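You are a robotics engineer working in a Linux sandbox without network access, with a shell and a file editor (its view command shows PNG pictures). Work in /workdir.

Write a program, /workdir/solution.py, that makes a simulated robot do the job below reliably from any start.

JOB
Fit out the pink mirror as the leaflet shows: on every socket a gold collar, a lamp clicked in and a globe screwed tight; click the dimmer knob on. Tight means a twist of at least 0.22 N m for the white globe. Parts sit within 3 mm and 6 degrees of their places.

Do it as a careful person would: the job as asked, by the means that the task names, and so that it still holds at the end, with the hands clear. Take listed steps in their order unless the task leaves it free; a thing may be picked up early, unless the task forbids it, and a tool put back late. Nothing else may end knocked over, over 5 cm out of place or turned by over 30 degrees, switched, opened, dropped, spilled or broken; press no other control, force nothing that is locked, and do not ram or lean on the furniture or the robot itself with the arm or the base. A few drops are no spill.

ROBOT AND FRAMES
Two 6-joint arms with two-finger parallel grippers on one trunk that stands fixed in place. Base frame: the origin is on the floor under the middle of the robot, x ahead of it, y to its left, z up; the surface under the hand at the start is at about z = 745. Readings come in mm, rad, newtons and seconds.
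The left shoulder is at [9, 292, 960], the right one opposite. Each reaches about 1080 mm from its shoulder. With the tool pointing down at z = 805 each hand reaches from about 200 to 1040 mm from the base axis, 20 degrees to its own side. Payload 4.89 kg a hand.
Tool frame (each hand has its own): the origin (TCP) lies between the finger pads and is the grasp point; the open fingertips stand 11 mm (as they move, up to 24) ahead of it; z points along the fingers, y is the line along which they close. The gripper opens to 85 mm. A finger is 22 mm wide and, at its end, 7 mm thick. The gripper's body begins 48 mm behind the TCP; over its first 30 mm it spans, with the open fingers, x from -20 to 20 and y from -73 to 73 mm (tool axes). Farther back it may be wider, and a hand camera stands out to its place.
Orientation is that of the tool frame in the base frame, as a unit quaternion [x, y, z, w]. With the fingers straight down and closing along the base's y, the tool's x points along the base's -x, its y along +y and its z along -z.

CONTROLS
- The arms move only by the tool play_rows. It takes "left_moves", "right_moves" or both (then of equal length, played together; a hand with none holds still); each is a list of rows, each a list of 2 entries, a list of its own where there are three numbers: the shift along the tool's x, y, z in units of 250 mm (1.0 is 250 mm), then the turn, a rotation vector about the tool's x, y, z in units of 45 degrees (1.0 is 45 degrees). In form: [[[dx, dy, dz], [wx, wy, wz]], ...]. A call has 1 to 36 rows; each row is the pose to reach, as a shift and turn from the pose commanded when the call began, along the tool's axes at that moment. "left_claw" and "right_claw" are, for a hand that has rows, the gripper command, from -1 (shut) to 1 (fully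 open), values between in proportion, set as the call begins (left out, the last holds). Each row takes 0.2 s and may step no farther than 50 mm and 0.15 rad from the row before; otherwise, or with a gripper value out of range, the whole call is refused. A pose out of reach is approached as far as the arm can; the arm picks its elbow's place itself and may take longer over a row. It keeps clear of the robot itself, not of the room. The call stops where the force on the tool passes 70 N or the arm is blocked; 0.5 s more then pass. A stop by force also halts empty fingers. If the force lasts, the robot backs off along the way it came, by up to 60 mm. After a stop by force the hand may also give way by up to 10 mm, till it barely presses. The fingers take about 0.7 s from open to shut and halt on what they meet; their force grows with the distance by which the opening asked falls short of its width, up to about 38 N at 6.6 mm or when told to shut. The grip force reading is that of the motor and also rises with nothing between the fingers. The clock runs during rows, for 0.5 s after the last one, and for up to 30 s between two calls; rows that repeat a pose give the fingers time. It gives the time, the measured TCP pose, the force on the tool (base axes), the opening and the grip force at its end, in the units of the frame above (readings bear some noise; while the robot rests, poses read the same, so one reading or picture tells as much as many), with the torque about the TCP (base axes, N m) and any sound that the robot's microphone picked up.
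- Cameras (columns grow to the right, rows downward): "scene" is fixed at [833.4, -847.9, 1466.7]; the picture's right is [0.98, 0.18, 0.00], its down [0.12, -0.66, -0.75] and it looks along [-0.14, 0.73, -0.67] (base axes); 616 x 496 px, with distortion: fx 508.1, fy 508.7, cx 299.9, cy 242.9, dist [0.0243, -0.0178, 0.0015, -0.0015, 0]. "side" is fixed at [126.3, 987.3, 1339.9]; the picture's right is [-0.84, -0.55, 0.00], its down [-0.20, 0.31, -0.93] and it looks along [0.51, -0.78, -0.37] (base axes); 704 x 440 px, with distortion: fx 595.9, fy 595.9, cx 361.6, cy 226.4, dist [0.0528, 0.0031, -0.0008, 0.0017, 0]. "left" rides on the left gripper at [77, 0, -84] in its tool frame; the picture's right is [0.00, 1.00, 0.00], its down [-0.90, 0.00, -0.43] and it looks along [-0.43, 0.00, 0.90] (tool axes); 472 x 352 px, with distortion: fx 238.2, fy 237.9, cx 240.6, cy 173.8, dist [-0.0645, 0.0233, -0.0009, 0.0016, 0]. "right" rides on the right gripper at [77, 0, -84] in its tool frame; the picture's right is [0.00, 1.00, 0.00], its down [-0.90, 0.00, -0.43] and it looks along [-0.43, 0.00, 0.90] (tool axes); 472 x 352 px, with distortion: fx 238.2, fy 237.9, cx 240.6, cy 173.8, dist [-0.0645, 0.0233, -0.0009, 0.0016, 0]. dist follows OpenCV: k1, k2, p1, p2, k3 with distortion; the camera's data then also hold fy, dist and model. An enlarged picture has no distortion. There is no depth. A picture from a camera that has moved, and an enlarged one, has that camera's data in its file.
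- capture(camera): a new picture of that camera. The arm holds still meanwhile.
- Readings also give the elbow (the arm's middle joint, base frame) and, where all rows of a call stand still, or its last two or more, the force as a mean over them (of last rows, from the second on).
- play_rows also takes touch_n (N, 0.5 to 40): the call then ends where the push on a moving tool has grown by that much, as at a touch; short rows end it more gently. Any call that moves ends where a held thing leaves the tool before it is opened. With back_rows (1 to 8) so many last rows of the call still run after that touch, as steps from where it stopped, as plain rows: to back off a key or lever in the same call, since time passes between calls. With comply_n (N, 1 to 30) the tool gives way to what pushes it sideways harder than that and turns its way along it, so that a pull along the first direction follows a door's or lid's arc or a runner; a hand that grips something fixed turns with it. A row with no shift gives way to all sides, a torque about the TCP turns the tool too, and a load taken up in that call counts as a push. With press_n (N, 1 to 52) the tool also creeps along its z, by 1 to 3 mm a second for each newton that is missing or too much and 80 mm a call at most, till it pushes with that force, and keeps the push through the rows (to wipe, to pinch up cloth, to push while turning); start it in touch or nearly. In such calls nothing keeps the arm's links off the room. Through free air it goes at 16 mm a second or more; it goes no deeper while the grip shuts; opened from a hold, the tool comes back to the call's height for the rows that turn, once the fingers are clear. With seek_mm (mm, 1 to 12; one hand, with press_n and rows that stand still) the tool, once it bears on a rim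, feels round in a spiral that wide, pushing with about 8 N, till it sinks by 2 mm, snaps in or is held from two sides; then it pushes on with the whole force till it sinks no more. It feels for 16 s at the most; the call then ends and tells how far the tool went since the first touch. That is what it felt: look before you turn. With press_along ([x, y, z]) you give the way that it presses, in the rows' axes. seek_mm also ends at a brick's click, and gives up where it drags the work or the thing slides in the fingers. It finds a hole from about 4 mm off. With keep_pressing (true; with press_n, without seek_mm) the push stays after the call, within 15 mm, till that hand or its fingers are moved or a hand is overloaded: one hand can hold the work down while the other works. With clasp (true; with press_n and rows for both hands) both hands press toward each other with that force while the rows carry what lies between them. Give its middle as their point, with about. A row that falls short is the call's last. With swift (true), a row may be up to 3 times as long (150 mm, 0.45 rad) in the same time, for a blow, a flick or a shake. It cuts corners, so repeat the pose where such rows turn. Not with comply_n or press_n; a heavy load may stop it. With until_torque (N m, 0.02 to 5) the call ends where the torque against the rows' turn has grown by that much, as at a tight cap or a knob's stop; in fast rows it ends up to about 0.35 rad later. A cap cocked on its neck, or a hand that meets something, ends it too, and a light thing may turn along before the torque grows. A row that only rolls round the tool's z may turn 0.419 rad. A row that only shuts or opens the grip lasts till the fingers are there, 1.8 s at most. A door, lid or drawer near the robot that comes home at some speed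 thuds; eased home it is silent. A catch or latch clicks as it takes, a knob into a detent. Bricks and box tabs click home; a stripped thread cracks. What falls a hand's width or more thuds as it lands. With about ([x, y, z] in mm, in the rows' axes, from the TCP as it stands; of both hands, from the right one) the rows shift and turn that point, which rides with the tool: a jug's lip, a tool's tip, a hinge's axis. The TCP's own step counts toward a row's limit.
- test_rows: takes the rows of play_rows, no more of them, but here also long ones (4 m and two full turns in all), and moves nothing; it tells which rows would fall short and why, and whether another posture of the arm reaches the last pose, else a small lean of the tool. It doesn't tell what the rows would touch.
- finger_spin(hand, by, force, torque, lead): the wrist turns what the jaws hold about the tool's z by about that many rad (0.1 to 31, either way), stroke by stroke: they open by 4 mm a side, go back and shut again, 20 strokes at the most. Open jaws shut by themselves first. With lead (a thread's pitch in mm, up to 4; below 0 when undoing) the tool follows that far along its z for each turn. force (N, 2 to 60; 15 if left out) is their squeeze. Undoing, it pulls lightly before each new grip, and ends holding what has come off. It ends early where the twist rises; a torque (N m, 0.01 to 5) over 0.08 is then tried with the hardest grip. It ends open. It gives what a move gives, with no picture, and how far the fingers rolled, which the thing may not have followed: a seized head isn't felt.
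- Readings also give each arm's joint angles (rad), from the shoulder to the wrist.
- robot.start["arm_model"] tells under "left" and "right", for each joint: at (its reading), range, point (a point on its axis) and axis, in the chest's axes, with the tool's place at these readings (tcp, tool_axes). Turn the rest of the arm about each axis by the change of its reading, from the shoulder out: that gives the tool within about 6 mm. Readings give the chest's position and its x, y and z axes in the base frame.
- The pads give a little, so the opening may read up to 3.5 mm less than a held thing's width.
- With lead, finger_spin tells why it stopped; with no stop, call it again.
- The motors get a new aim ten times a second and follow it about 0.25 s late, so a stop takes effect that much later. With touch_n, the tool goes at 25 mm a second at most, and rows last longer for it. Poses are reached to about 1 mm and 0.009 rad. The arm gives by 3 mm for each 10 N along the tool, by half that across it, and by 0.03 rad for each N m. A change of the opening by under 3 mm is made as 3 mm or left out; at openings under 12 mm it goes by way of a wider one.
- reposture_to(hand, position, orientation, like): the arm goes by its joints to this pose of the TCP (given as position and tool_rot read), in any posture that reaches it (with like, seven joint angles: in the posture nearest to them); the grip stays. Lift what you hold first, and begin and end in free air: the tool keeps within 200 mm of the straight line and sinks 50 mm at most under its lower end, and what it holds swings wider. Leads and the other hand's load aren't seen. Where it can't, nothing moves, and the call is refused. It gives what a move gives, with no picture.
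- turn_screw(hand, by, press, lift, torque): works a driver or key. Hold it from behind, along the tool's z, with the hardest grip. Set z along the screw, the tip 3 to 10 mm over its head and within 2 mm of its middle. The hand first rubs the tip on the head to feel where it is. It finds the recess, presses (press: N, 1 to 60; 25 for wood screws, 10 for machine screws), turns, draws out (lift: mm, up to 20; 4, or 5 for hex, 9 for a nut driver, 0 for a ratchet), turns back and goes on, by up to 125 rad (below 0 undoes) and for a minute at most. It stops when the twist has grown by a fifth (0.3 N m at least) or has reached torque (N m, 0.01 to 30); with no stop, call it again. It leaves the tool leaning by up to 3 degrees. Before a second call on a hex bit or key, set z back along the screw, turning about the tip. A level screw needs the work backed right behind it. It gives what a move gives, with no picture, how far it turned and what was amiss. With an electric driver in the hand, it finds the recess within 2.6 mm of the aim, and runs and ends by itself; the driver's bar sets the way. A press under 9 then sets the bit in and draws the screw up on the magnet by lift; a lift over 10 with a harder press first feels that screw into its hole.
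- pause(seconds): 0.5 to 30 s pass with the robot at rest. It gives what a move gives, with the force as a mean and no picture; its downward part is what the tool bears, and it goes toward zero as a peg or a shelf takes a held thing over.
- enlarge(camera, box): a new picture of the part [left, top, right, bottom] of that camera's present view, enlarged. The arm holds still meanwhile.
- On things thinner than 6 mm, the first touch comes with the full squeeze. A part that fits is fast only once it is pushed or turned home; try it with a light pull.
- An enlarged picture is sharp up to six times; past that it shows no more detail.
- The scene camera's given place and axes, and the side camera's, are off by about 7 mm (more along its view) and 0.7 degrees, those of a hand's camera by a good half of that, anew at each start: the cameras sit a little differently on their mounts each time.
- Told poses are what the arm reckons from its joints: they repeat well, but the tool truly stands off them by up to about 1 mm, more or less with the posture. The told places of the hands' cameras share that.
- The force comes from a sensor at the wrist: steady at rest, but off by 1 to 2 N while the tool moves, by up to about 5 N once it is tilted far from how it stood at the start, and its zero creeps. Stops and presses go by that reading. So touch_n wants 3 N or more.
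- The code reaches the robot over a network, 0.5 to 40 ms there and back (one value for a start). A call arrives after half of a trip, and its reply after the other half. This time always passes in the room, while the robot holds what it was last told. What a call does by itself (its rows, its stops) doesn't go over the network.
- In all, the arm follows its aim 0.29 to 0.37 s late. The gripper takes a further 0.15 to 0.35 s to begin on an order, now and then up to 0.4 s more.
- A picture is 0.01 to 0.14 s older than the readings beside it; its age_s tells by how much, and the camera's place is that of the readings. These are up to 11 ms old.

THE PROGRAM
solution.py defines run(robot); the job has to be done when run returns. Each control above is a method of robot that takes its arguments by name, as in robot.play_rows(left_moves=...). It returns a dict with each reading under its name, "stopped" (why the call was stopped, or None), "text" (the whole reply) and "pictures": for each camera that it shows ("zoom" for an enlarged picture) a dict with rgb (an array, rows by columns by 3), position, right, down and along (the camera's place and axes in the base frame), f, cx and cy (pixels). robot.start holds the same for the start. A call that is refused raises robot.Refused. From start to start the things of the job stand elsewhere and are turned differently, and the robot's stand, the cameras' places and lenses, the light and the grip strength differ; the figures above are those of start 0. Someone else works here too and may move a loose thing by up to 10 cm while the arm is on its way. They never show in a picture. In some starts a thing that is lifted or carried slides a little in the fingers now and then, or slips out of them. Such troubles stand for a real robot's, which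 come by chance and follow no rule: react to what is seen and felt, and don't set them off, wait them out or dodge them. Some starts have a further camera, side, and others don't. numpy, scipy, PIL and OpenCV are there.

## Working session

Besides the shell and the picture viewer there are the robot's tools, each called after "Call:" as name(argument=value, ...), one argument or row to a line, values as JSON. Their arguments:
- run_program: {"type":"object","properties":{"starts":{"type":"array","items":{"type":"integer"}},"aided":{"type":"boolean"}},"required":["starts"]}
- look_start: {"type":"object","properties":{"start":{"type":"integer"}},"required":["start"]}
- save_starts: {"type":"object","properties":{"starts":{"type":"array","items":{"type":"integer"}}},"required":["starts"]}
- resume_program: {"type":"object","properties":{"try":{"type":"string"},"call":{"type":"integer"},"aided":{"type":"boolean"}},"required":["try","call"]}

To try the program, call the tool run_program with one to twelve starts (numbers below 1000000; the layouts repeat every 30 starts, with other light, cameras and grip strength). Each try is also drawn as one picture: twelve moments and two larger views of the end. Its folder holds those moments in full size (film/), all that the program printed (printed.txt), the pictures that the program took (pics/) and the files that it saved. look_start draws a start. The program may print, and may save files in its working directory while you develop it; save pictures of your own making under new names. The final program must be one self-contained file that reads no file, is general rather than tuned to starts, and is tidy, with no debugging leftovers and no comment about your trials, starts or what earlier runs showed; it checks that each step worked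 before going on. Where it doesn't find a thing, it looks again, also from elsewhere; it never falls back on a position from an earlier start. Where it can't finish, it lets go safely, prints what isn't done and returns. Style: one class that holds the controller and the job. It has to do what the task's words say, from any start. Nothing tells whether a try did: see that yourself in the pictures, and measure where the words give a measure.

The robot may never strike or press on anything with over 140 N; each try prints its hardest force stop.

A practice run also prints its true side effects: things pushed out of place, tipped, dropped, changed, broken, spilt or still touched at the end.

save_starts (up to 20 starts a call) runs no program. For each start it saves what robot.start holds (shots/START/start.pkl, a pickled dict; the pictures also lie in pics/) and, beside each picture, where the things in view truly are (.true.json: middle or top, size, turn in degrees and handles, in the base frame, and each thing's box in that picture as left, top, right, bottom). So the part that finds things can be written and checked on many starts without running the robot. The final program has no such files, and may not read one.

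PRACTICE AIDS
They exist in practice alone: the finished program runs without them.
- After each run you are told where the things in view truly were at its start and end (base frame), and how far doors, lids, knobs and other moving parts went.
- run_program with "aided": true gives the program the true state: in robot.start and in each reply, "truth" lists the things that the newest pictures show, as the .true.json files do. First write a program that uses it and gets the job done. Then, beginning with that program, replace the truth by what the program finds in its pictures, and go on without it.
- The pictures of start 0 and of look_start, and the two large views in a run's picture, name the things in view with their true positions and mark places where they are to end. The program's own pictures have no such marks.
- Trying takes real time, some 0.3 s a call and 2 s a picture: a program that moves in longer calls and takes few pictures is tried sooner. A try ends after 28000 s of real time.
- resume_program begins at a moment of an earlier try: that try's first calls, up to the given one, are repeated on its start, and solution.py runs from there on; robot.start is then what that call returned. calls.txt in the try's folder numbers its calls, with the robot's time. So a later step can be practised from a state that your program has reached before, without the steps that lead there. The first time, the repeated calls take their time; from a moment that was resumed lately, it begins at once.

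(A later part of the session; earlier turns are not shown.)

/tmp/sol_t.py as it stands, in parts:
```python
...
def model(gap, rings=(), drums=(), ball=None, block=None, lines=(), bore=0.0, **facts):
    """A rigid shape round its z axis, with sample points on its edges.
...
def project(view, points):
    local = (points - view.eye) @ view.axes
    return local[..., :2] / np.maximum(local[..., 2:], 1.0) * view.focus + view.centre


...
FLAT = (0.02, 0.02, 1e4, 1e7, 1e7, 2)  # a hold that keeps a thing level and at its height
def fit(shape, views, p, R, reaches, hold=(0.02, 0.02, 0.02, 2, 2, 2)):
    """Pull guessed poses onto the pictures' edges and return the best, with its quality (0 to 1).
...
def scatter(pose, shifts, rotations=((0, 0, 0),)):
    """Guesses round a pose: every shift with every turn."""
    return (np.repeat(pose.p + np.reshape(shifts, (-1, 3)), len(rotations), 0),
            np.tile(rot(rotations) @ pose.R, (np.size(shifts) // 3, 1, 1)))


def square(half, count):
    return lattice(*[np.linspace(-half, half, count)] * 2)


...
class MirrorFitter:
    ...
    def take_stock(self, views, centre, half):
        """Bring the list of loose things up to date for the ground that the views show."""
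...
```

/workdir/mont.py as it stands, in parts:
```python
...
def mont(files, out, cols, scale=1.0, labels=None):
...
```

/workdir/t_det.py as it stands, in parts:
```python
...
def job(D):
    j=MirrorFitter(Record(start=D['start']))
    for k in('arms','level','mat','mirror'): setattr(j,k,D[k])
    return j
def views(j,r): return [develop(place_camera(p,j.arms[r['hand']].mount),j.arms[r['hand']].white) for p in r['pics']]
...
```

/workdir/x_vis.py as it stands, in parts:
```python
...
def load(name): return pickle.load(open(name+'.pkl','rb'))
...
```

```bash
cd /workdir; cat src/b_job.py
```

```text
class MirrorFitter:
    """Drives both arms through the job. A step that goes wrong raises RuntimeError."""

    def __init__(self, robot):
        self.robot = robot
        self.now = dict(robot.start)
        self.arms = {hand: self.read_arm(hand) for hand in HANDS}
        self.aim = {hand: self.pose(hand) for hand in HANDS}
        self.held = {hand: None for hand in HANDS}
        self.level = 745.0 - TABLE
        self.mat = self.mirror = None
        self.things = []
        self.fitted = {kind: set() for kind in PLACES}
        self.loose_globes = set()

    # ------------------------------------------------------------ arms

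    def read_arm(self, hand):
        """The arm's joints in the base frame, and its camera's place and lens."""
        told, picture = self.now["arm_model"][hand], self.now["pictures"][hand]
        chest = Record(p=np.array(self.now["chest position"]), R=np.array(self.now["chest axes"]).T)
        camera = place_camera(picture, np.zeros(6))
        return Record(rest=np.array(told["at"]), limits=np.array(told["range"]),
                      pivots=placed(chest, np.array(told["point"])),
                      axes=np.array(told["axis"]) @ chest.R.T,
                      tool=compose(chest, Record(p=np.array(told["tcp"]),
                                                 R=np.array(told["tool_axes"]).T)),
                      camera=relative(self.pose(hand), Record(p=camera.eye, R=camera.axes)),
                      lens=camera, mount=np.zeros(6), white=table_colour(picture))

    def call(self, control, **arguments):
        reply = getattr(self.robot, control)(**arguments)
        self.now.update(reply)
        return reply

    def pose(self, hand):
        return Record(p=np.array(self.now[hand + "_position"], float),
                      R=Rotation.from_quat(self.now[hand + "_tool_rot"]).as_matrix())

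    def width(self, hand):
        return self.now[hand + "_width"]

    def outward(self, hand, point):
        """The level direction from the arm's foot to a point."""
        return unit((point - self.arms[hand].pivots[0]) * [1, 1, 0])

    def joints(self, hand, p, R):
        """The joint angles for a pose of the TCP, or None if it lies out of reach."""
        arm = self.arms[hand]
        change = np.zeros(7)
        change[0] = arm.axes[0, 2] * (bearing(p - arm.pivots[0]) - bearing(arm.tool.p - arm.pivots[0]))
        for _ in range(25):
            link, axes, pivots = Record(p=np.zeros(3), R=np.eye(3)), [], []
            for axis, pivot, turn in zip(arm.axes, arm.pivots, rot(arm.axes * change[:, None])):
                axes.append(link.R @ axis)
                pivots.append(placed(link, pivot))
                link = compose(link, Record(p=pivot - turn @ pivot, R=turn))
            tool, axes = compose(link, arm.tool), np.array(axes[:6])
            error = np.r_[(p - tool.p) / 300, R[:, 2] - tool.R[:, 2]]
            if np.linalg.norm(error) < 2e-3:
                q = arm.rest + change
                roll = rotvec(tool.R.T @ R)[2] * (arm.axes[6] @ arm.tool.R[:, 2])
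                q[6] = (q[6] + roll + np.pi) % (2 * np.pi) - np.pi
                return q if q[3] > 0.17 and np.all((q >= arm.limits[:, 0]) & (q <= arm.limits[:, 1])) else None
            jacobian = np.hstack([np.cross(axes, tool.p - pivots[:6]) / 300, np.cross(axes, tool.R[:, 2])])
            step = np.linalg.solve(jacobian @ jacobian.T + 1e-3 * np.eye(6), jacobian @ error)
            change[:6] += step / max(1, 2 * np.abs(step).max())
        return None

    def reaches(self, hand, p, R):
        return self.joints(hand, p, R) is not None

    def nearest(self, hand, p, R):
        """This pose, drawn toward the arm's foot as far as its reach demands."""
        for back in (0, 4, 8, 15, 25, 40, 60, 90, 130, 180):
            if self.reaches(hand, p - self.outward(hand, p) * back, R):
                return Record(p=p - self.outward(hand, p) * back, R=R)
        return Record(p=p, R=R)

    def downward(self, hand, point, yaw=0.0):
        """Fingers down, with the camera toward the arm's foot or turned from there by yaw."""
        return frame(-UP, -spin(yaw) @ self.outward(hand, point))

    def play(self, hand, poses, opening=None, **options):
        """Send the tool through these poses, one row each, and return the last reply."""
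        if opening is not None:
            options[hand + "_claw"] = float(np.clip(opening / 42.5 - 1, -1, 1))
        while poses:
            rows, turned, last = [], 0.0, self.aim[hand]
            for pose in poses[:36]:
                turned += np.linalg.norm(rotvec(last.R.T @ pose.R))
                if turned > 3.05:
                    break
                row, last = relative(self.aim[hand], pose), pose
                rows.append([(row.p / 250).tolist(), (rotvec(row.R) * 4 / np.pi).tolist()])
            reply = self.call("play_rows", **{hand + "_moves": rows}, **options)
            poses, self.aim[hand] = poses[len(rows):], last
            if reply["stopped"]:
                self.aim[hand] = self.pose(hand)
                break
        return reply

    def move(self, hand, *goals, opening=None, rest=0):
        """Go through free air in straight legs, rolling the way that the wrist allows."""
        off = relative(self.aim[hand], self.pose(hand))
        if np.linalg.norm(off.p) > 3 or np.linalg.norm(rotvec(off.R)) > 0.02:
            self.aim[hand] = self.pose(hand)
        last, wrist, poses = self.aim[hand], self.now[hand + "_joint angles"][6], []
        sense = self.arms[hand].axes[6] @ self.arms[hand].tool.R[:, 2]
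        for goal in goals:
            tilt = swing(last.R[:, 2], goal.R[:, 2])
            roll = rotvec((rot(tilt) @ last.R).T @ goal.R)[2]
            q = self.joints(hand, goal.p, goal.R)
            if q is not None:
                roll += 2 * np.pi * round((sense * (q[6] - wrist) - roll) / (2 * np.pi))
                wrist = q[6]
            count = int(max(np.linalg.norm(goal.p - last.p) / 48,
                            np.hypot(roll, np.linalg.norm(tilt)) / 0.145)) + 1
            poses += [Record(p=last.p + (goal.p - last.p) * u, R=rot(tilt * u) @ last.R @ spin(roll * u))
                      for u in np.arange(1, count + 1) / count]
            last = goal
        reply = self.play(hand, poses + poses[-1:] * rest, opening)
        if reply["stopped"]:
            raise RuntimeError(f"the {hand} hand was stopped: {reply['stopped']}")
        if np.linalg.norm(self.pose(hand).p - last.p) > 15:
            raise RuntimeError(f"the {hand} hand fell short of its goal")

    def settle(self, hand, goal):
        """Go to a nearby pose, then take out what error the arm is left with."""
        self.move(hand, goal, rest=2)
        for _ in range(2):
            error = relative(self.pose(hand), goal)
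            if np.linalg.norm(error.p) > 0.25 or np.linalg.norm(rotvec(error.R)) > 0.008:
                self.play(hand, [compose(self.aim[hand], error)] * 2)

    def slide(self, hand, shift, step=15.0, **options):
        """Shift the tool in a straight line, in rows of at most this step."""
        count, start = int(np.linalg.norm(shift) / step) + 1, self.aim[hand]
        return self.play(hand, [Record(p=start.p + shift * k / count, R=start.R)
                                for k in range(1, count + 1)], **options)

    def feel(self, hand, shift, step=2.0):
        """Shift the tool gently until it touches something, and tell whether it did."""
        return bool(self.slide(hand, shift, step, touch_n=5)["stopped"])

    def set_grip(self, hand, opening):
        self.play(hand, [self.aim[hand]], opening)

    def route(self, hand, goal):
        """Way points to a pose: up, across clear of the leaflet, and down."""
        here, height = self.aim[hand], self.level + TRAVEL
        ends = [Record(p=end.p + UP * max(0, height - end.p[2]), R=end.R) for end in (here, goal)]
        if self.mat and apart(here.p, goal.p) > 120:
            behind = [max(0, relative(self.mat, end).p[0] - self.mat.half[0] + 20) for end in ends]
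            ends[1:1] = [Record(p=end.p - self.mat.R[:, 0] * by, R=end.R)
                         for end, by in zip(ends, behind) if by > 20]
        points, last = [], here
        for end in [self.nearest(hand, end.p, end.R) for end in ends] + [goal]:
            if np.linalg.norm(end.p - last.p) > 1 or end is goal:
                points.append(end)
                last = end
        return points

    def park(self, hand):
        spot_ = np.array([380.0, 500 * SIDE[hand], self.level + TRAVEL + 50])
        if apart(self.aim[hand].p, spot_) > 20:
            self.move(hand, *self.route(hand, Record(p=spot_, R=self.downward(hand, spot_))))

    def travel(self, hand, goal, opening=None, rest=0):
        """Take one hand to a pose, with the other one out of its way."""
        self.park(OTHER[hand])
        self.move(hand, *self.route(hand, goal), opening=opening, rest=rest)

    # ------------------------------------------------------------ looking

    def look(self, hand, point=None, half=None):
        """A view from the hand's camera of half mm to either side of a point, or of everything."""
        arm = self.arms[hand]
        size = np.array(arm.lens.picture["rgb"].shape[1::-1])
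        box = np.r_[0, 0, size]
        if point is not None:
            camera = compose(self.pose(hand), arm.camera)
            local = (point - camera.p) @ camera.R
            span = size / size[0] * np.clip(half * arm.lens.focus / local[2], size[0] / 12, size[0] / 2)
            middle = np.clip(local[:2] / local[2] * arm.lens.focus + arm.lens.centre, span, size - span)
            box = np.r_[middle - span, middle + span]
        picture = self.robot.enlarge(camera=hand, box=[int(round(edge)) for edge in box])["pictures"]["zoom"]
        return develop(place_camera(picture, arm.mount), arm.white)

    def look_down(self, hand, point, height, half, yaw=0.0, aside=0.0):
        """Bring the camera to a height over a point and view it."""
        R = self.downward(hand, point, yaw)
        eye = point + UP * height + R[:, 0] * 0.21 * height + R[:, 1] * aside
        self.travel(hand, self.nearest(hand, eye - R @ self.arms[hand].camera.p, R),
                    None if self.held[hand] else 85, rest=2)
        return self.look(hand, point, half)

    def hand_for(self, point):
        return "left" if point[1] > 0 else "right"

    def floor(self, points, margin=0.0):
        """The height of the table, the mat or the mirror's face under the points."""
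        return self.level + np.where(within(points, self.mirror, margin), FACE,
                                     np.where(within(points, self.mat, margin), 0, TABLE))

    def in_leaflet(self, points, margin=0.0):
        """Whether the points lie in or behind the leaflet that leans at the back of the mat."""
        local = (points - self.mat.p) @ self.mat.R
        depth = local[..., 0] - self.mat.half[0] - 8 + margin
        return (((depth > 0.5 * (local[..., 2] - TABLE)) & (np.abs(local[..., 1]) < 208 + margin))
                | (depth > 190))

    def find_mat(self, views):
        step = 2.0
        ground = lattice(np.arange(250, 1150, step), np.arange(-750, 750, step), self.level)
        blue = ndimage.binary_opening(mosaic(views, ground, "blue") > 0.4, iterations=2)
        labels, count = ndimage.label(blue)
        sizes = np.bincount(labels[blue], minlength=count + 1)
        if sizes.sum() * step ** 2 < 40000:
            raise RuntimeError("the mat is not in view")
        points = ground[sizes[labels] > 0.15 * sizes.max()][:, :2].astype(np.float32)
        centre, sides, degrees = cv2.minAreaRect(points)
        yaw = np.radians(degrees) + (np.pi / 2 if sides[0] > sides[1] else 0)
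        self.mat = Record(p=np.r_[centre, self.level], R=spin((yaw + np.pi / 2) % np.pi - np.pi / 2),
                          half=np.sort(sides) / 2 + step / 2)

    def find_mirror(self, views):
        """Match the pink frame over the whole mat, then fit the edge of the glass."""
        step, half = 4.0, np.array([112.5, 145.0])
        ground = self.mat.p + lattice(np.arange(-440, 360, step), np.arange(-480, 480, step), FACE)
        pink = mosaic(views, ground, "pink") * ~self.in_leaflet(ground - UP * FACE)
        patch, best = square(50 * step, 101), (0, None)
        for yaw in turns(90):
            R = spin(yaw)
            band = (within(patch, Record(p=0 * UP, R=R, half=half))
                    & ~within(patch, Record(p=R[:, 0] * 21, R=R, half=np.array([81, 84]))))
            near = within(patch, Record(p=0 * UP, R=R, half=half + 25))
            match = cv2.matchTemplate(pink, (1.7 * band - 0.7 * near).astype(np.float32), cv2.TM_CCORR)
            row, column = np.unravel_index(match.argmax(), match.shape)
            if match.max() / band.sum() > best[0]:
                best = match.max() / band.sum(), Record(p=ground[row + 50, column + 50] - UP * FACE, R=R)
        if best[0] < 0.35:
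            raise RuntimeError("the mirror is not in view")
        glass = fit(GLASS, views, *scatter(best[1], square(7, 3), np.outer([-0.04, 0, 0.04], UP)),
                    (8, 4, 2), FLAT)
        self.mirror = Record(p=glass.p, R=glass.R, half=half)

    def relocate_mirror(self, hand):
        self.find_mirror([self.look_down(hand, self.mirror.p + UP * FACE, 300, 300, aside=aside)
                          for aside in (-50, 50)])

    def post(self, place):
        return Record(p=placed(self.mirror, POSTS[place]), R=self.mirror.R)

    def get_bearings(self):
        """Find the mat and the mirror from high over the front of the table."""
        for x, lean in ((430, 0.26), (520, 0.1), (380, 0.4)):
            views = []
            for hand in HANDS:
                R = frame([np.sin(lean), 0, -np.cos(lean)], [-1, 0, 0])
                self.move(hand, Record(p=np.array([x, 230 * SIDE[hand], self.level + 330]), R=R), opening=85)
            for hand in HANDS:
                self.arms[hand].white = table_colour(self.look(hand).picture)
                views.append(self.look(hand))
            try:
                self.find_mat(views)
                self.find_mirror(views)
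                return views
            except RuntimeError as trouble:
                print(f"Looking again: {trouble}")
        raise RuntimeError("the mirror was not found")

    def touch_level(self, hand, place):
        """The mat's height as this arm reckons it, by a touch on the top of a socket."""
        top = self.post(place).p
        self.travel(hand, Record(p=top + UP * (fingertip(0) + 18), R=self.downward(hand, top)), 0)
        if not self.feel(hand, -UP * 30):
            raise RuntimeError("no socket was felt")
        return self.pose(hand).p[2] - fingertip(0) - SOCKET_TOP

    def calibrate(self, hand):
        """Work out how the camera sits on its mount from views of the sockets at several turns."""
        arm, sightings = self.arms[hand], []
        places = sorted(range(6), key=lambda place: apart(self.post(place).p, arm.pivots[0]))[:4]
        middle = np.mean([self.post(place).p for place in places[:2]], 0)
        for yaw, height in ((-1.7, 190), (0, 280), (0, 190), (1.7, 190)):
            R = self.downward(hand, middle, yaw)
            self.travel(hand, self.nearest(hand, middle + UP * (height - 84) - R[:, 0] * 10, R), 85, rest=3)
            camera = compose(self.pose(hand), arm.camera)
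            for place in places:
                local = (self.post(place).p - camera.p) @ camera.R
                if abs(local[0]) < 0.8 * local[2] and -0.6 < local[1] / local[2] < 0.3:
                    view = self.look(hand, self.post(place).p, 35)
                    seen = fit(SOCKET, [view], *scatter(self.post(place), square(12, 7)), (4, 2, 1, 0.5), FLAT)
                    if seen.quality > 0.5:
                        sightings.append((place, view.picture, project(view, seen.p)))
        if len(sightings) < 7:
            raise RuntimeError("too few sockets were seen")

        def misses(x, level, firmness):
            mirror, errors = Record(p=self.mirror.p + np.r_[x[6:8], 0], R=spin(x[8]) @ self.mirror.R), []
            mirror.p[2] = level + x[9]
            for place, picture, pixel in sightings:
                view, top = place_camera(picture, x[:6]), placed(mirror, POSTS[place])
                errors.append((project(view, top) - pixel) * np.linalg.norm(top - view.eye) / view.focus)
            return np.r_[np.ravel(errors), x[:3] / 30, x[3:6] * 15, x[9] * firmness]

        def solve(level, firmness):
            found = least_squares(misses, np.r_[arm.mount, 0, 0, 0, 0], args=(level, firmness),
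                                  loss="soft_l1", f_scale=0.3, x_scale=[1, 1, 1] + [0.005] * 3 + [1, 1, 0.005, 1])
            if np.median(np.abs(found.fun)) > 0.4:
                raise RuntimeError("the views of the sockets disagree")
            arm.mount, self.level = found.x[:6], level + found.x[9]
            self.mirror.p = np.r_[self.mirror.p[:2] + found.x[6:8], self.level]
            self.mirror.R = spin(found.x[8]) @ self.mirror.R
            self.mat.p[2] = self.level

        solve(self.level, 0.02)
        felt = self.touch_level(hand, places[0])
        if abs(felt - self.level) > 8:
            raise RuntimeError("the socket was felt at the wrong height")
        solve(felt, 10)

    def take_stock(self, views, centre, half):
        """Bring the list of loose things up to date for the ground that the views show."""
        step, found = 2.0, []
        ground = centre * [1, 1, 0] + lattice(*[np.arange(-half, half, step)] * 2)
        ground[..., 2] = ndimage.gaussian_filter(self.floor(ground), 4)
        for kind, shape in SHAPES.items():
            tried = []
            for view in views:
                for point in spot(kind, view, ground, step):
                    if self.in_leaflet(point, 5) or any(apart(point, old) < 0.7 * RADIUS[kind] for old in tried):
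                        continue
                    hold = FLAT if kind == "holder" else (0.02, 0.02, 1 / len(views) ** 4, 2, 2, 2)
                    thing = fit(shape, views, *guesses(shape, view, point, self.floor(point)), (5, 3, 1.5, 0.8), hold)
                    thing.kind, thing.core, thing.failures = kind, placed(thing, UP * shape.core), 0
                    tried.append(point)
                    if thing.quality > 0.35 and self.lies_loose(thing, views):
                        found.append(thing)
        kept = []
        for thing in sorted(found, key=lambda thing: -thing.quality):
            if not any(self.overlap(thing, other) for other in kept):
                kept.append(thing)
        for old in self.things:
            same = [thing for thing in kept if self.overlap(thing, old)]
            for thing in same:
                thing.failures = max(thing.failures, old.failures)
            in_view = all(shows(view, old.core + circle(30, 0, 6)).all() for view in views)
            if not same and (old.kind == "holder" or not in_view):
                kept.append(old)
        self.things = kept

    def lies_loose(self, thing, views):
        """Whether a find is well in view and rests where a loose thing can."""
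        rim = thing.core + circle(RADIUS[thing.kind], 0, 6)
        on_post = any(apart(thing.core, self.post(place).p) < 8 for place in self.fitted.get(thing.kind, ()))
        lowest = (thing.p + SKINS[thing.kind][::7] @ thing.R.T)[:, 2].min() - self.floor(thing.core, 20)
        return (any(shows(view, rim).all() for view in views) and not on_post and -50 < lowest < 28
                and thing.core[2] > self.level + TABLE - 3 and not self.in_leaflet(thing.core, 5))

    def overlap(self, a, b):
        if {a.kind, b.kind} == {"lamp", "holder"}:
            return False
        return any(apart(one.core, point) < RADIUS[other.kind] + 2 for one, other in ((a, b), (b, a))
                   for point in (other.core, (other.core + other.p) / 2, other.p))

    def survey(self, shift=0.0, yaw=0.0):
        """Look the table over, patch by patch."""
        back = self.mat.half[0]
        for side in (1, -1):
            for x, y in ((-390, 160), (-190, 160), (0, 160), (0, 460), (-190, 460), (-390, 460)):
                centre = placed(self.mat, np.array([back + x + shift, side * y + shift, 0]))
                view = self.look_down(self.hand_for(UP + [0, side, 0]), centre, 330, 200, yaw)
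                self.take_stock([view], centre, 260)

    def close_up(self, hand, point):
        """Two near views of a spot, and a fresh list of what lies round it."""
        point = np.r_[point[:2], self.floor(point)]
        views = [self.look_down(hand, point, 245, 105, aside=aside) for aside in (-45, 45)]
        self.take_stock(views, point, 120)
        return views
```

```bash
cd /workdir; cat t_det.py tr.py mont.py; echo ------; cat x_exp.py | head -120; ls runs; ls runs/012_start2 | head -20
```

```text
import sys,pickle,time,os; sys.path.insert(0,'/workdir')
os.system('python3 /workdir/build.py dev && cp /workdir/solution.py /tmp/sol_t.py') if 0 else None
src=open('/workdir/src/a_head.py').read()+open('/workdir/src/b_job.py').read()
open('/tmp/sol_t.py','w').write(src); sys.path.insert(0,'/tmp')
from sol_t import *
from mont import mont
from tr import truth
np.set_printoptions(precision=1,suppress=True,linewidth=200)
COL=dict(collar=(0,0,255),lamp=(255,0,255),globe=(0,0,255),knob=(0,255,0),holder=(255,255,0))
def draw(im,v,kind,t,shape=None):
    L,_,s=outline(shape or SHAPES[kind],(t.R.T@(v.eye-t.p))[None])[:3]
    for u in project(v,L[s>0]@t.R.T+t.p): cv2.circle(im,tuple((u*16).astype(int)),10,COL.get(kind,(0,0,255)),-1,cv2.LINE_AA,4)
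    u=project(v,t.p).astype(int); cv2.putText(im,'%d'%(t.quality*100),tuple(u+[8,-8]),0,.55,(0,255,255),1,cv2.LINE_AA)
def job(D):
    j=MirrorFitter(Record(start=D['start']))
    for k in('arms','level','mat','mirror'): setattr(j,k,D[k])
    return j
def views(j,r): return [develop(place_camera(p,j.arms[r['hand']].mount),j.arms[r['hand']].white) for p in r['pics']]
if __name__=='__main__':
    D=pickle.load(open(f'runs/{sys.argv[1]}/data.pkl','rb')); j=job(D); ims=[]
    a,b=map(int,sys.argv[2:4])
    for r in D['rec'][a:b]:
        V=views(j,r); j.things=[]; t0=time.time(); j.take_stock(V,r['centre'],r['half']); im=V[0].picture['rgb'][:,:,::-1].copy(); print('%.1f'%(time.time()-t0),end=' ')
        for t in j.things: draw(im,V[0],t.kind,t)
        ims.append(im)
    mont(ims,'v/a.png',4,1)
import json,glob,pickle
def truth(i):
    seen={}
    for f in sorted(glob.glob(f'shots/{i}/pics/*.true.json')):
        for t in json.load(open(f))['things']:
            seen[(t['name'],tuple(t['centre']))]=t
    return list(seen.values())
if __name__=='__main__':
    import collections
    names=collections.Counter()
    for i in range(30):
        T=truth(i)
        s=pickle.load(open(f'shots/{i}/start.pkl','rb'))
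        c=collections.Counter(t['name'] for t in T)
        names.update(c)
        m=[t for t in T if 'mirror' in t['name']][0]
        print(i,len(T),list(c.values()),m['centre'],m['yaw'],m['size'],m['foot_top_z'],list(s['pictures']),s['left_position'],s['right_position'],s['chest position'])
    print(names)
    for i in (1,2,4):
        for t in truth(i): print(i,t['name'],t['centre'],t['size'],t['yaw'],t['tilt'],t['foot_top_z'])
import sys, cv2, numpy as np
def mont(files, out, cols, scale=1.0, labels=None):
    ims=[cv2.imread(f) if isinstance(f,str) else f for f in files]
    ims=[cv2.resize(i,None,fx=scale,fy=scale,interpolation=cv2.INTER_CUBIC if scale>1 else cv2.INTER_AREA) for i in ims]
    h=max(i.shape[0] for i in ims); w=max(i.shape[1] for i in ims)
    rows=(len(ims)+cols-1)//cols
    M=np.zeros((rows*h,cols*w,3),np.uint8)
    for k,i in enumerate(ims):
        r,c=divmod(k,cols)
        M[r*h:r*h+i.shape[0],c*w:c*w+i.shape[1]]=i
        if labels: cv2.putText(M,str(labels[k]),(c*w+4,r*h+16),0,0.55,(0,255,255),1,cv2.LINE_AA)
    cv2.imwrite(out,M)
if __name__=='__main__':
    mont(sys.argv[4:],sys.argv[1],int(sys.argv[2]),float(sys.argv[3]),[f.split('/')[-1] for f in sys.argv[4:]])
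------
import sys; sys.path.insert(0,'/workdir')
from x_vis import *
FIX={h:np.load(f'/workdir/fix0_{h}.npy') for h in('left','right')}
S2=np.sqrt(.5)
def exact(x,h,p,R,**kw):
    x.go(h,p,R,hold=2,quiet=True,**kw); x.go(h,p,R,hold=2)
def look(x,h,P,half,name): return make_view(x.zoom(h,P,half,name),FIX[h])
def rel(x,h,p,R):
    tp,tR=x.pose(h); return tR.T@(p-tp),tR.T@R
def world(x,h,g):
    tp,tR=x.pose(h); return tp+tR@g[0],tR@g[1]
003_start0
004_start0
004_start1
004_start10
004_start11
004_start2
004_start3
004_start4
004_start5
004_start6
004_start7
004_start8
004_start9
005_start0
006_start0
007_start0
008_start0
009_start0
010_start0
011_start0
012_start1
012_start2
calls.txt
data.pkl
film
film.png
log.txt
pics
printed.txt
solution.py
```

View /workdir/start0/pics/000_scene.png

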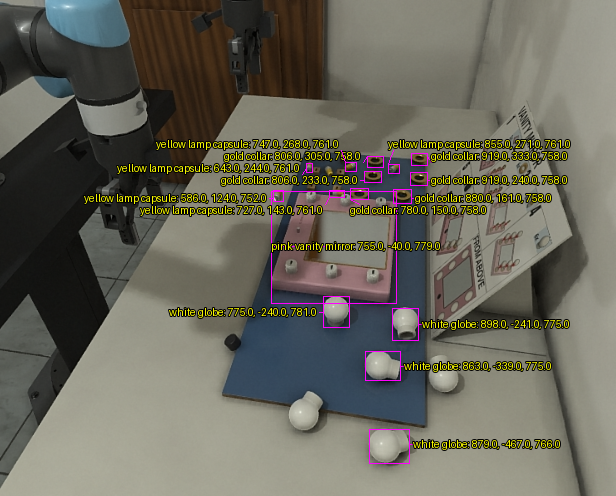

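```bash
cd /workdir; for r in 007 009; do echo "=== $r"; awk '/^def run/,0' runs/${r}_start0/solution.py | head -70; done; python3 t_det.py 012_start2 12 24
```

```text
=== 007
def run(robot):
    x=X(robot); h='left'; S=np.array([677.7,-155.2,804])
    x.go('right',[520,-400,960],quiet=True)
    x.go(h,[806,233,830],DOWN,claw=claw(60),hold=2,quiet=True); x.go(h,[806,233,777.5],step=20,quiet=True); x.grip(h,30)
    x.go(h,[806,233,860],quiet=True); x.go(h,[677,-155.5,835],hold=2,quiet=True); x.go(h,[677,-155.5,790],touch_n=4,step=5,quiet=True); x.grip(h,58); x.go(h,[677,-155,880],quiet=True)
    p=np.array([584.86,114.46,752.24]); R=frame([.12,.99,-.04],[-.19,.06,.98]); a=R[:,2]
    RA=frame([0,0,-1],-a)
    x.go(h,[p[0],p[1],820],RA,claw=claw(32),hold=2,quiet=True); exact(x,h,[p[0],p[1],770.5],RA); x.grip(h,0)
    g=rel(x,h,p,R); print('grip',g)
    x.go(h,[p[0],p[1],860],hold=2)
    v=look(x,h,world(x,h,g)[0],22,'inA'); p1,R1,q=fit(lamp(),[v],*world(x,h,g)); print('own fit',rel(x,h,p1,R1),q); cv2.imwrite('inA_d.png',draw(lamp(),v,p1,R1))
    H=np.array([520,0,860.]); RA=frame([0,-S2,-S2],[0,S2,-S2]); RB=frame([0,S2,-S2],[-1,0,0])
    x.move({'left':(H-RA@g[0],RA),'right':(H-RB[:,2]*90,RB)},{'right':claw(32)},hold=3)
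    p,R=world(x,h,g)
    v=look(x,'right',p,22,'preB'); v2=look(x,h,p,22,'preA'); p1,R1,q=fit(lamp(),[v,v2],p,R); print('both fit',p1-p,rel(x,h,p1,R1),q); cv2.imwrite('preB_d.png',draw(lamp(),v,p1,R1))
    RB=frame(-R1[:,2],[-1,0,0])
    exact(x,'right',p1+R1[:,2]*37.3,RB); x.cap('scene','ho_s'); x.cap('right','ho_r'); x.grip('right',0); x.show('left',x.last)
    gb=rel(x,'right',p1,R1); print('gb',gb)
    x.grip('left',40); x.go('left',x.pose('left')[0]-RA[:,2]*25,hold=2,claw=1); x.show('right',x.last)
    p,R=world(x,'right',gb)
    v=look(x,'right',p,22,'postB'); v2=look(x,h,p,22,'postA'); p1,R1,q=fit(lamp(),[v,v2],p,R); gb=rel(x,'right',p1,R1); print('post fit',gb,q); cv2.imwrite('postB_d.png',draw(lamp(),v,p1,R1)); cv2.imwrite('postA_d.png',draw(lamp(),v2,p1,R1))
    for vv in(v,v2): print('single',rel(x,'right',*fit(lamp(),[vv],p1,R1)[:2])[0])
    x.go('left',[520,250,980],DOWN,quiet=True)
    Rs=[frame([0,0,1],[0,s,0])@gb[1].T for s in(1,-1)]; Rt=min(Rs,key=lambda r:r[0,0]); print(Rt)
    pickle.dump((gb,Rt),open('/workdir/gb.pkl','wb'))
    exact(x,'right',S+[0,0,40]-Rt@gb[0],Rt); look(x,'right',S+[0,0,10],25,'over')
    exact(x,'right',S+[0,0,11]-Rt@gb[0],Rt); look(x,'right',S+[0,0,10],25,'over2')
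    x.go('right',S+[0,0,-3]-Rt@gb[0],Rt,touch_n=4,step=2); print('depth',world(x,'right',gb)[0]-S)
    r=x.call('play_rows',right_moves=[[[0,0,0],[0,0,0]]]*12,press_n=25); x.show('right',r); print('depth',world(x,'right',gb)[0]-S)
    look(x,'right',S+[0,0,10],25,'pressed')
    x.go('right',x.pose('right')[0]+[0,0,6],step=1,touch_n=5); print('depth',world(x,'right',gb)[0]-S)
    x.grip('right',35); x.go('right',S+[0,0,90],hold=2); look(x,'right',S+[0,0,10],25,'lampin')
=== 009
def run(robot):
    x=X(robot); h='right'; S=np.array([677,-155.5,804])
    x.call('pause',seconds=.5)
    c=np.array([897.2,-237.1,776.3]); a=unit([-.13,.98,.14]); p=c-30.5*a; R=frame(a,[0,0,1])
    RA=frame([0,0,-1],-a)
    x.go(h,[c[0],c[1],890],RA,claw=claw(62),hold=2,quiet=True); exact(x,h,[c[0],c[1],784],RA); x.grip(h,0)
    g=rel(x,h,p,R); print('grip',g[0],g[1][:,2])
    x.go(h,[c[0],c[1],880],hold=2)
    v=look(x,h,world(x,h,g)[0]+a*25,40,'inA'); p1,R1,q=fit(globe(),[v],*world(x,h,g)); print('own fit',rel(x,h,p1,R1)[0],rel(x,h,p1,R1)[1][:,2],q); cv2.imwrite('inA_d.png',draw(globe(),v,p1,R1))
    H=np.array([520,0,880.]); RA=frame([0,S2,-S2],[0,-S2,-S2]); RB=frame([0,-S2,-S2],[-1,0,0])
    x.move({'right':(H-RA@g[0],RA),'left':(H-RB[:,2]*120,RB)},{'left':claw(62)},hold=3)
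    p,R=world(x,h,g); C=p+R[:,2]*25
    v=look(x,'left',C,40,'preB'); v2=look(x,h,C,40,'preA'); p1,R1,q=fit(globe(),[v,v2],p,R); print('both fit',p1-p,rel(x,h,p1,R1)[1][:,2],q); cv2.imwrite('preB_d.png',draw(globe(),v,p1,R1))
    RB=frame(-R1[:,2],[-1,0,0])
    exact(x,'left',p1+R1[:,2]*40,RB); x.cap('side','ho_s'); x.cap('left','ho_r'); x.grip('left',0); x.show('right',x.last)
    gb=rel(x,'left',p1,R1); print('gb',gb[0],gb[1][:,2])
    x.grip('right',62); x.go('right',x.pose('right')[0]-RA[:,2]*45,hold=2); x.show('left',x.last)
    p,R=world(x,'left',gb); C=p+R[:,2]*25
    v=look(x,'left',C,40,'postB'); v2=look(x,h,C,40,'postA'); p1,R1,q=fit(globe(),[v,v2],p,R); gb=rel(x,'left',p1,R1); print('post fit',gb[0],gb[1][:,2],q); cv2.imwrite('postB_d.png',draw(globe(),v,p1,R1)); cv2.imwrite('postA_d.png',draw(globe(),v2,p1,R1))
    x.go('right',[520,-400,980],DOWN,quiet=True)
    h='left'; Rt=rot(swing(DOWN@gb[1][:,2],np.array([0,0,1.])))@DOWN
    exact(x,h,S+[0,0,40]-Rt@gb[0],Rt); look(x,h,S+[0,0,50],45,'over')
    x.go(h,S+[0,0,-12]-Rt@gb[0],Rt,touch_n=4,step=4); print('depth',world(x,h,gb)[0]-S)
    x.cap('scene','set_s'); print('MARK set')
    for k in range(4):
        r=x.call('finger_spin',hand=h,by=8,force=15,torque=0.3,lead=2.0); x.show(h,r); print('depth',world(x,h,gb)[0]-S)
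        if k==0: print({k:v for k,v in r.items() if k not in('text','truth') and 'right' not in k})
        print([ (t['centre'],t['yaw'],t['tilt']) for t in robot.capture(camera='scene')['truth'] if 'globe' in t['name'] and t['centre'][0]<700])
        if 'twist' in r['text']: break
    x.go(h,S+[0,0,120],hold=2,claw=1); look(x,h,S+[0,0,20],45,'done')
0.4 0.2 0.4 0.2 0.3 0.2 0.3 0.3 0.3 0.2 0.4 0.3 
```

View /workdir/v/a.png

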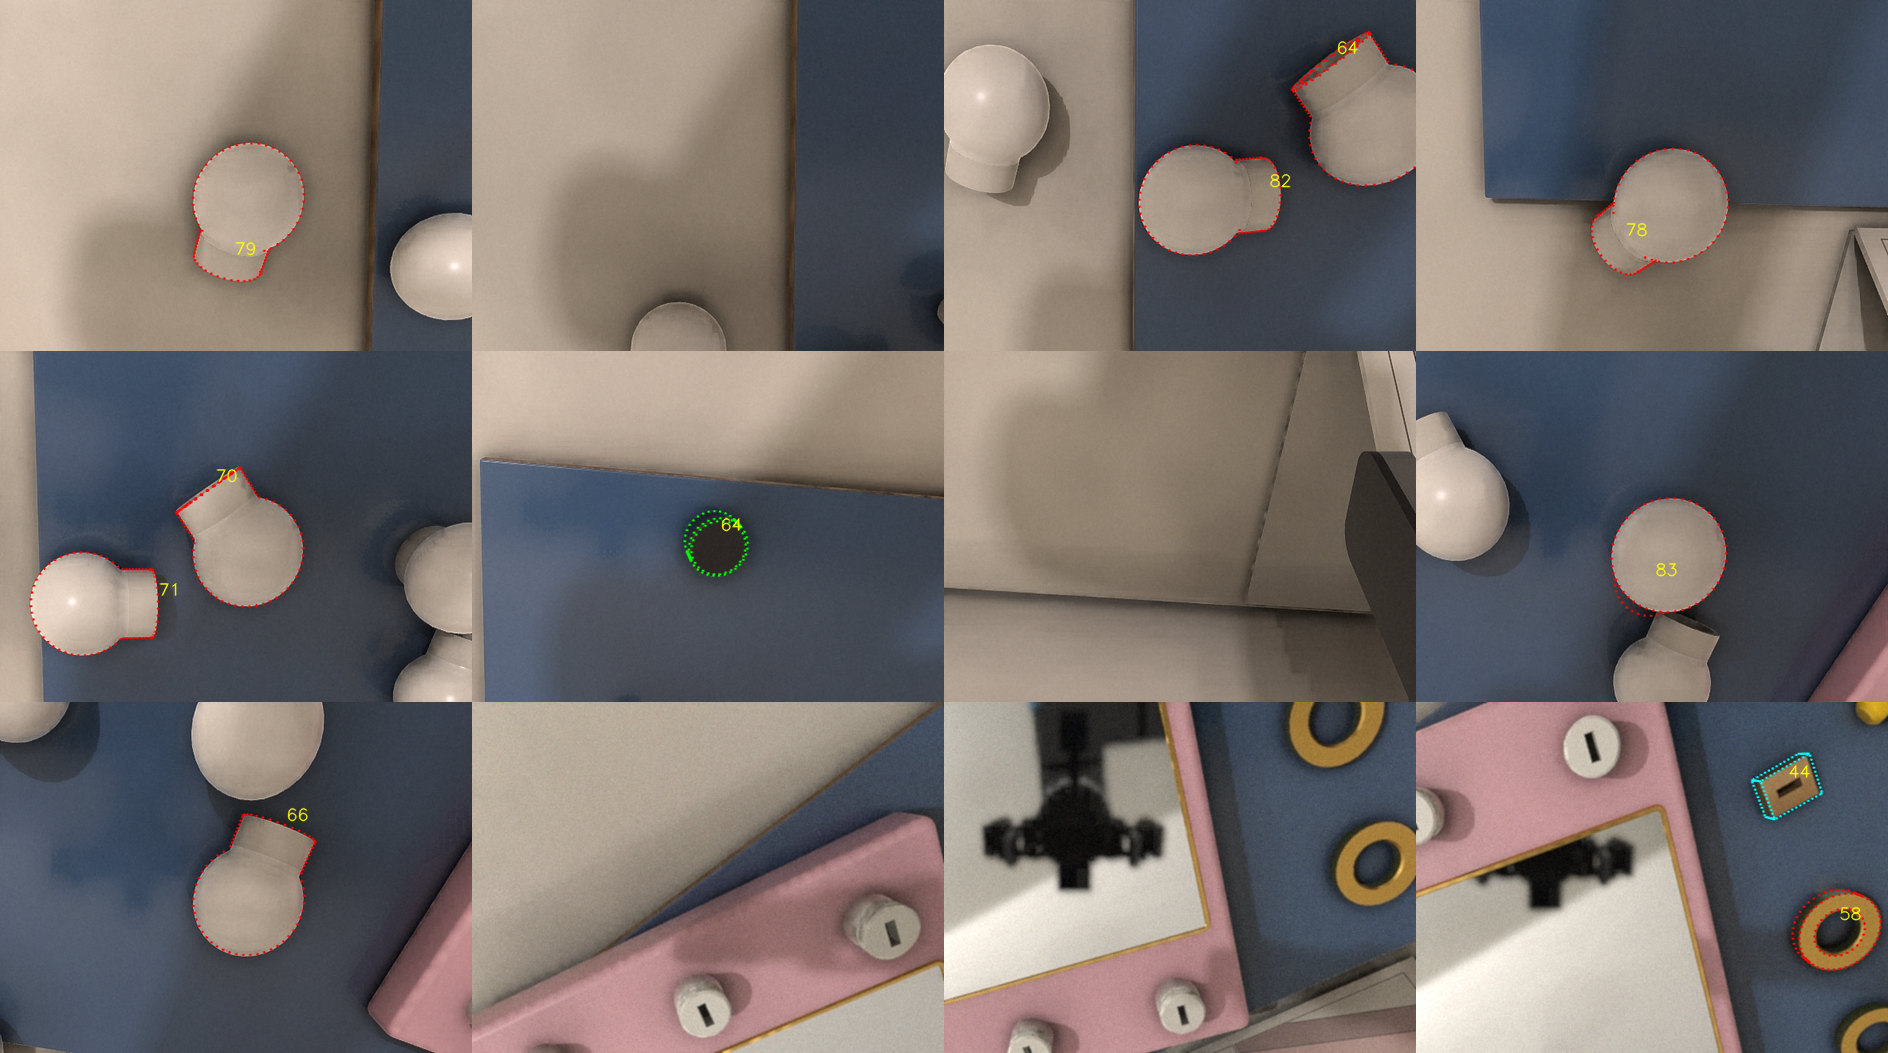

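```bash
cd /workdir; for r in 010 011; do echo "=== $r"; awk '/^def run/,0' runs/${r}_start0/solution.py | head -40; cut -c1-210 runs/${r}_start0/printed.txt | tail -32; done; head -5 runs/012_start2/calls.txt; tail -3 runs/012_start2/calls.txt; tail -2 runs/012_start2/log.txt
```

```text
=== 010
def run(robot):
    t0=time.time()
    x=X(robot); h='left'
    x.call('pause',seconds=.5)
    def tr(): print('   ',[ (t['centre'],t['yaw'],t['tilt']) for t in robot.capture(camera='scene')['truth'] if ('globe' in t['name'] and t['centre'][0]<700) or 'mirror' in t['name']],'q6',x.last['left_joint angles'][6],'real %.0f'%(time.time()-t0))
    def roll(a,step,lead=0,hold=0,**kw):
        n=int(np.ceil(abs(a)/step)); rows=[[[0,0,lead*a*k/n/2/np.pi/250],[0,0,a*k/n/(np.pi/4)]] for k in range(1,n+1)]
        if abs(a)>3.1:
            r=roll(a/2,step,lead,**kw)
            return r if r['stopped'] else roll(a/2,step,lead,**kw)
        r=x.call('play_rows',left_moves=rows+[rows[-1]]*hold,**kw); x.show(h,r); return r
    tr()
    for k in range(5):
        r=roll(x.last['left_joint angles'][6]+2.9,.25,lead=2,until_torque=0.12); tr()
        if r['stopped']: break
        x.grip(h,54); roll(-5.8,.41); x.grip(h,39)
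    x.grip(h,54); roll(-(2.9-x.last['left_joint angles'][6]),.41); x.grip(h,0); tr()
    for k in range(22):
        r=roll(.04,.02,hold=2); print('    mean',{k:v for k,v in r.items() if 'mean' in k})
        if k%4==3: tr()
    [([755.0, -41.0, 779.0], -90.0, 0), ([677.0, -155.0, 820.0], 157.0, 0)] q6 2.606 real 133
l t 151.0  -> [677.0, -155.4, 832.4] F [-6.3, -1.2, 0.6] T [0.06, -0.26, 0.75] w 43.7 38.2  
    mean {'left_mean force': [-4.11, -1.55, 0.57], 'right_mean force': [0.71, -0.12, 1.13]}
l t 152.4  -> [676.7, -155.8, 832.4] F [-3.9, -2.6, 0.5] T [-0.04, -0.37, 0.72] w 44.0 38.1  
    mean {'left_mean force': [-3.84, -2.66, 0.69], 'right_mean force': [0.74, -0.07, 1.11]}
l t 153.8  -> [676.7, -156.1, 832.4] F [-3.2, -2.2, -0.1] T [-0.09, -0.39, 0.63] w 44.5 37.6  
    mean {'left_mean force': [-3.59, -1.41, 0.14], 'right_mean force': [0.69, -0.09, 1.1]}
l t 155.2  -> [676.5, -155.8, 832.3] F [-4.6, -1.2, 0.5] T [-0.13, -0.02, 0.57] w 44.5 38.1  
    mean {'left_mean force': [-3.19, -2.14, 0.55], 'right_mean force': [0.72, -0.04, 1.14]}
    [([755.0, -40.0, 779.0], -90.0, 0), ([676.0, -155.0, 820.0], 155.0, 0)] q6 2.443 real 146
l t 156.6  -> [676.6, -155.9, 832.3] F [-2.4, -0.3, 0.5] T [-0.13, -0.04, 0.66] w 44.5 38.0  
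    mean {'left_mean force': [-4.6, 0.27, 0.74], 'right_mean force': [0.71, -0.02, 1.12]}
l t 158.0  -> [676.5, -155.7, 832.3] F [-1.6, -3.3, 0.4] T [-0.02, -0.05, 0.49] w 44.0 38.1  
    mean {'left_mean force': [-3.56, -2.75, 0.49], 'right_mean force': [0.73, -0.02, 1.12]}
l t 159.4  -> [676.6, -156.1, 832.3] F [-2.9, -2.4, 0.6] T [-0.17, 0.08, 0.49] w 43.7 38.0  
    mean {'left_mean force': [-3.84, -1.13, 0.52], 'right_mean force': [0.71, 0.03, 1.13]}
l t 160.8  -> [676.4, -155.4, 832.3] F [-4.5, -1.6, 0.9] T [-0.1, 0.38, 0.19] w 44.5 38.3  
    mean {'left_mean force': [-2.98, -2.2, 0.76], 'right_mean force': [0.67, 0.01, 1.13]}
    [([755.0, -40.0, 779.0], -90.0, 0), ([676.0, -155.0, 820.0], 155.0, 0)] q6 2.271 real 161
l t 162.3  -> [676.5, -155.8, 832.3] F [-4.7, -0.8, 0.9] T [-0.11, 0.45, 0.22] w 44.5 37.2  
    mean {'left_mean force': [-4.39, -0.91, 0.78], 'right_mean force': [0.71, 0.03, 1.17]}
l t 163.7  -> [676.5, -155.9, 832.3] F [-5.0, 0.5, 0.8] T [-0.19, 0.42, 0.21] w 44.0 38.0  
    mean {'left_mean force': [-4.13, 0.02, 0.76], 'right_mean force': [0.71, 0.1, 1.13]}
l t 165.1  -> [676.5, -155.3, 832.3] F [-5.0, 0.1, 0.2] T [0.03, -0.37, 0.12] w 43.7 38.0  
    mean {'left_mean force': [-3.44, -1.26, 0.33], 'right_mean force': [0.72, 0.07, 1.11]}
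l t 166.5  -> [676.5, -155.6, 832.4] F [-5.7, -0.3, 0.0] T [0.03, -0.1, 0.04] w 43.1 37.7  
    mean {'left_mean force': [-4.12, -0.76, -0.06], 'right_mean force': [0.77, 0.07, 1.16]}
    [([755.0, -40.0, 779.0], -90.0, 0), ([676.0, -155.0, 820.0], 155.0, 0)] q6 2.108 real 178
l t 167.9  -> [676.6, -156.0, 832.4] F [-5.0, -0.9, 0.0] T [-0.02, 0.33, 0.13] w 42.8 38.0  
    mean {'left_mean force': [-4.66, -0.87, 0.28], 'right_mean force': [0.8, 0.07, 1.15]}
l t 169.3  -> [676.6, -155.7, 832.3] F [-4.9, 0.1, 0.3] T [-0.14, -0.24, 0.42] w 42.3 37.7  
    mean {'left_mean force': [-4.8, -0.17, 0.42], 'right_mean force': [0.85, 0.07, 1.19]}
=== 011
def run(robot):
    x=X(robot); h='right'
    x.go('left',[450,400,1000],down(np.pi),quiet=True)
    pic=robot.enlarge(camera='scene',box=[180,300,290,380])['pictures']['zoom']
    v=make_view(pic); g=cv2.GaussianBlur(v.img.max(2),(0,0),8); i,j=np.unravel_index(g.argmin(),g.shape)
    K=on_plane(v,np.array([j,i]),755); print(K)
    for k,a in enumerate((np.pi,np.pi/2+.3,np.pi*1.5-.3)):
        R=down(a); exact(x,h,K+[0,0,75]+R[:,0]*10,R); look(x,h,K,50,f'knob{k}')
    x.go(h,K+[0,0,150],down(np.pi),quiet=True)
    S=np.array([667,-40,792.])
    for k,a in enumerate((np.pi,np.pi/2+.3,np.pi*1.5-.3)):
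        R=down(a); exact(x,h,S+[0,0,70]+R[:,0]*10,R); look(x,h,S,25,f'shaft{k}')
    R=frame([.6,0,-.8],[-1,0,0]); exact(x,h,S-R[:,2]*70,R); look(x,h,S,25,'shaft3')
    R=frame([0,.6,-.8],[0,-1,0]); x.go(h,S+[0,0,100],down(np.pi*1.5-.3),quiet=True); exact(x,h,S-R[:,2]*90,R); look(x,h,S,25,'shaft4')
    x.go(h,S+[0,0,120],down(np.pi),quiet=True)
    cv2.imwrite('leaf.png',robot.enlarge(camera='scene',box=[400,90,600,350])['pictures']['zoom']['rgb'][:,:,::-1])
[ 630.41 -338.37  755.  ]
r t 5.7 [ 620.41 -338.37  830.  ] -> [621.0, -337.7, 829.6] F [-0.2, 0.2, 0.7] T [-0.03, -0.02, 0.01] w 85.1 0.1  
r t 10.0 [ 627.45 -328.82  830.  ] -> [627.4, -328.3, 830.3] F [0.1, 0.1, 0.9] T [0.01, 0.03, 0.0] w 85.1 0.0  
r t 16.0 [ 627.45 -347.93  830.  ] -> [626.8, -348.2, 830.7] F [-0.3, 0.0, 0.2] T [-0.04, -0.05, 0.0] w 85.1 0.0  
r t 22.2 [657. -40. 862.] -> [656.9, -39.9, 862.1] F [-0.1, 0.0, 0.8] T [0.0, 0.0, -0.02] w 85.1 0.0  
r t 26.5 [664.04 -30.45 862.  ] -> [664.1, -30.7, 862.0] F [-0.1, -0.4, 0.6] T [0.04, -0.02, 0.02] w 85.1 0.0  
r t 32.5 [664.04 -49.55 862.  ] -> [663.6, -50.4, 861.6] F [0.0, 0.7, 0.7] T [-0.11, 0.02, -0.02] w 85.1 0.1  
r t 37.0 [625. -40. 848.] -> [625.2, -40.4, 848.0] F [0.6, -0.5, 0.3] T [0.12, 0.07, 0.04] w 85.1 0.1  
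r t 43.2 [667. -94. 864.] -> [666.9, -93.8, 863.8] F [1.8, -0.1, -1.1] T [0.07, 0.23, 0.16] w 85.1 0.0  
1 2.5 s play_rows
2 4.3 s play_rows
3 4.3 s enlarge
4 4.4 s enlarge
5 4.5 s enlarge
168 208.7 s enlarge
169 210.6 s play_rows
170 210.6 s enlarge
   #167 t208.7 r1.5 play_ l n6 {'left_claw': 1.0} p[788.4, 276.6, 905.7] F[-0.1, 0.6, 0.3] T[-0.08, 0.0, 0.0] w85.2 q6 -0.12  
   #169 t210.6 r1.6 play_ l n6 {'left_claw': 1.0} p[800.1, 366.3, 905.3] F[0.1, -0.1, 0.2] T[0.01, 0.0, 0.0] w85.2 q6 -0.24  
```

```bash
cd /workdir; cat > /tmp/hold.py <<'E'
import sys; sys.path.insert(0,'/workdir')
from t_det import *
import sol_t
D=pickle.load(open('runs/012_start2/data.pkl','rb')); j=job(D); H=[]
for r in D['rec'][12:]:
    V=views(j,r); j.things=[]; j.take_stock(V,r['centre'],r['half'])
    for t in j.things:
        if t.kind=='holder': H.append((V,t)); print(t.p,t.quality)
res=[]
for h in (8,10,12,14,16):
  for a in (8,8.5,9,9.5,10):
    for b in (10.5,11,11.5,12,12.5):
        S=model(4.0,block=(0,h,a,b),tint=None)
        res.append((np.mean([fit(S,V,*scatter(t,square(1,2),[(0,0,0),(0,0,np.pi/2)]),(3,1.5,.8),FLAT).quality for V,t in H]),h,a,b))
print(sorted(res)[::-1][:8])
ims=[]
for V,t in H[:4]:
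  for v in V:
    u=project(v,t.core).astype(int); im=np.pad(v.picture['rgb'][:,:,::-1],((50,50),(50,50),(0,0))); ims.append(im[u[1]:u[1]+100,u[0]:u[0]+100].copy())
mont(ims,'v/a.png',8,2)
E
python3 /tmp/hold.py
```

```text
[725.  110.6 753.6] 0.4434674837837943
[662.7 182.3 753.6] 0.36890075465336475
[662.7 110.2 753.6] 0.3584606300027149
[663.  182.7 753.6] 0.42459535920074537
[662.8 110.8 753.6] 0.3858803140959561
[724.5 182.6 753.6] 0.3849088200671216
[724.5 110.7 753.6] 0.35392969982385797
[724.4 183.  753.6] 0.4233266594300394
[662.6 182.8 753.6] 0.3929649677400016
[662.5 254.9 753.6] 0.4214220551540936
[(np.float64(0.5517042957207218), 12, 9, 11), (np.float64(0.5508366616647418), 10, 9, 11), (np.float64(0.5393535768954509), 10, 9, 11.5), (np.float64(0.5162749582756396), 10, 9.5, 11), (np.float64(0.5082231679496798), 10, 9.5, 11.5), (np.float64(0.49556974589787145), 12, 9, 11.5), (np.float64(0.49033290207212693), 10, 9, 10.5), (np.float64(0.48681109649098603), 12, 9, 10.5)]
```

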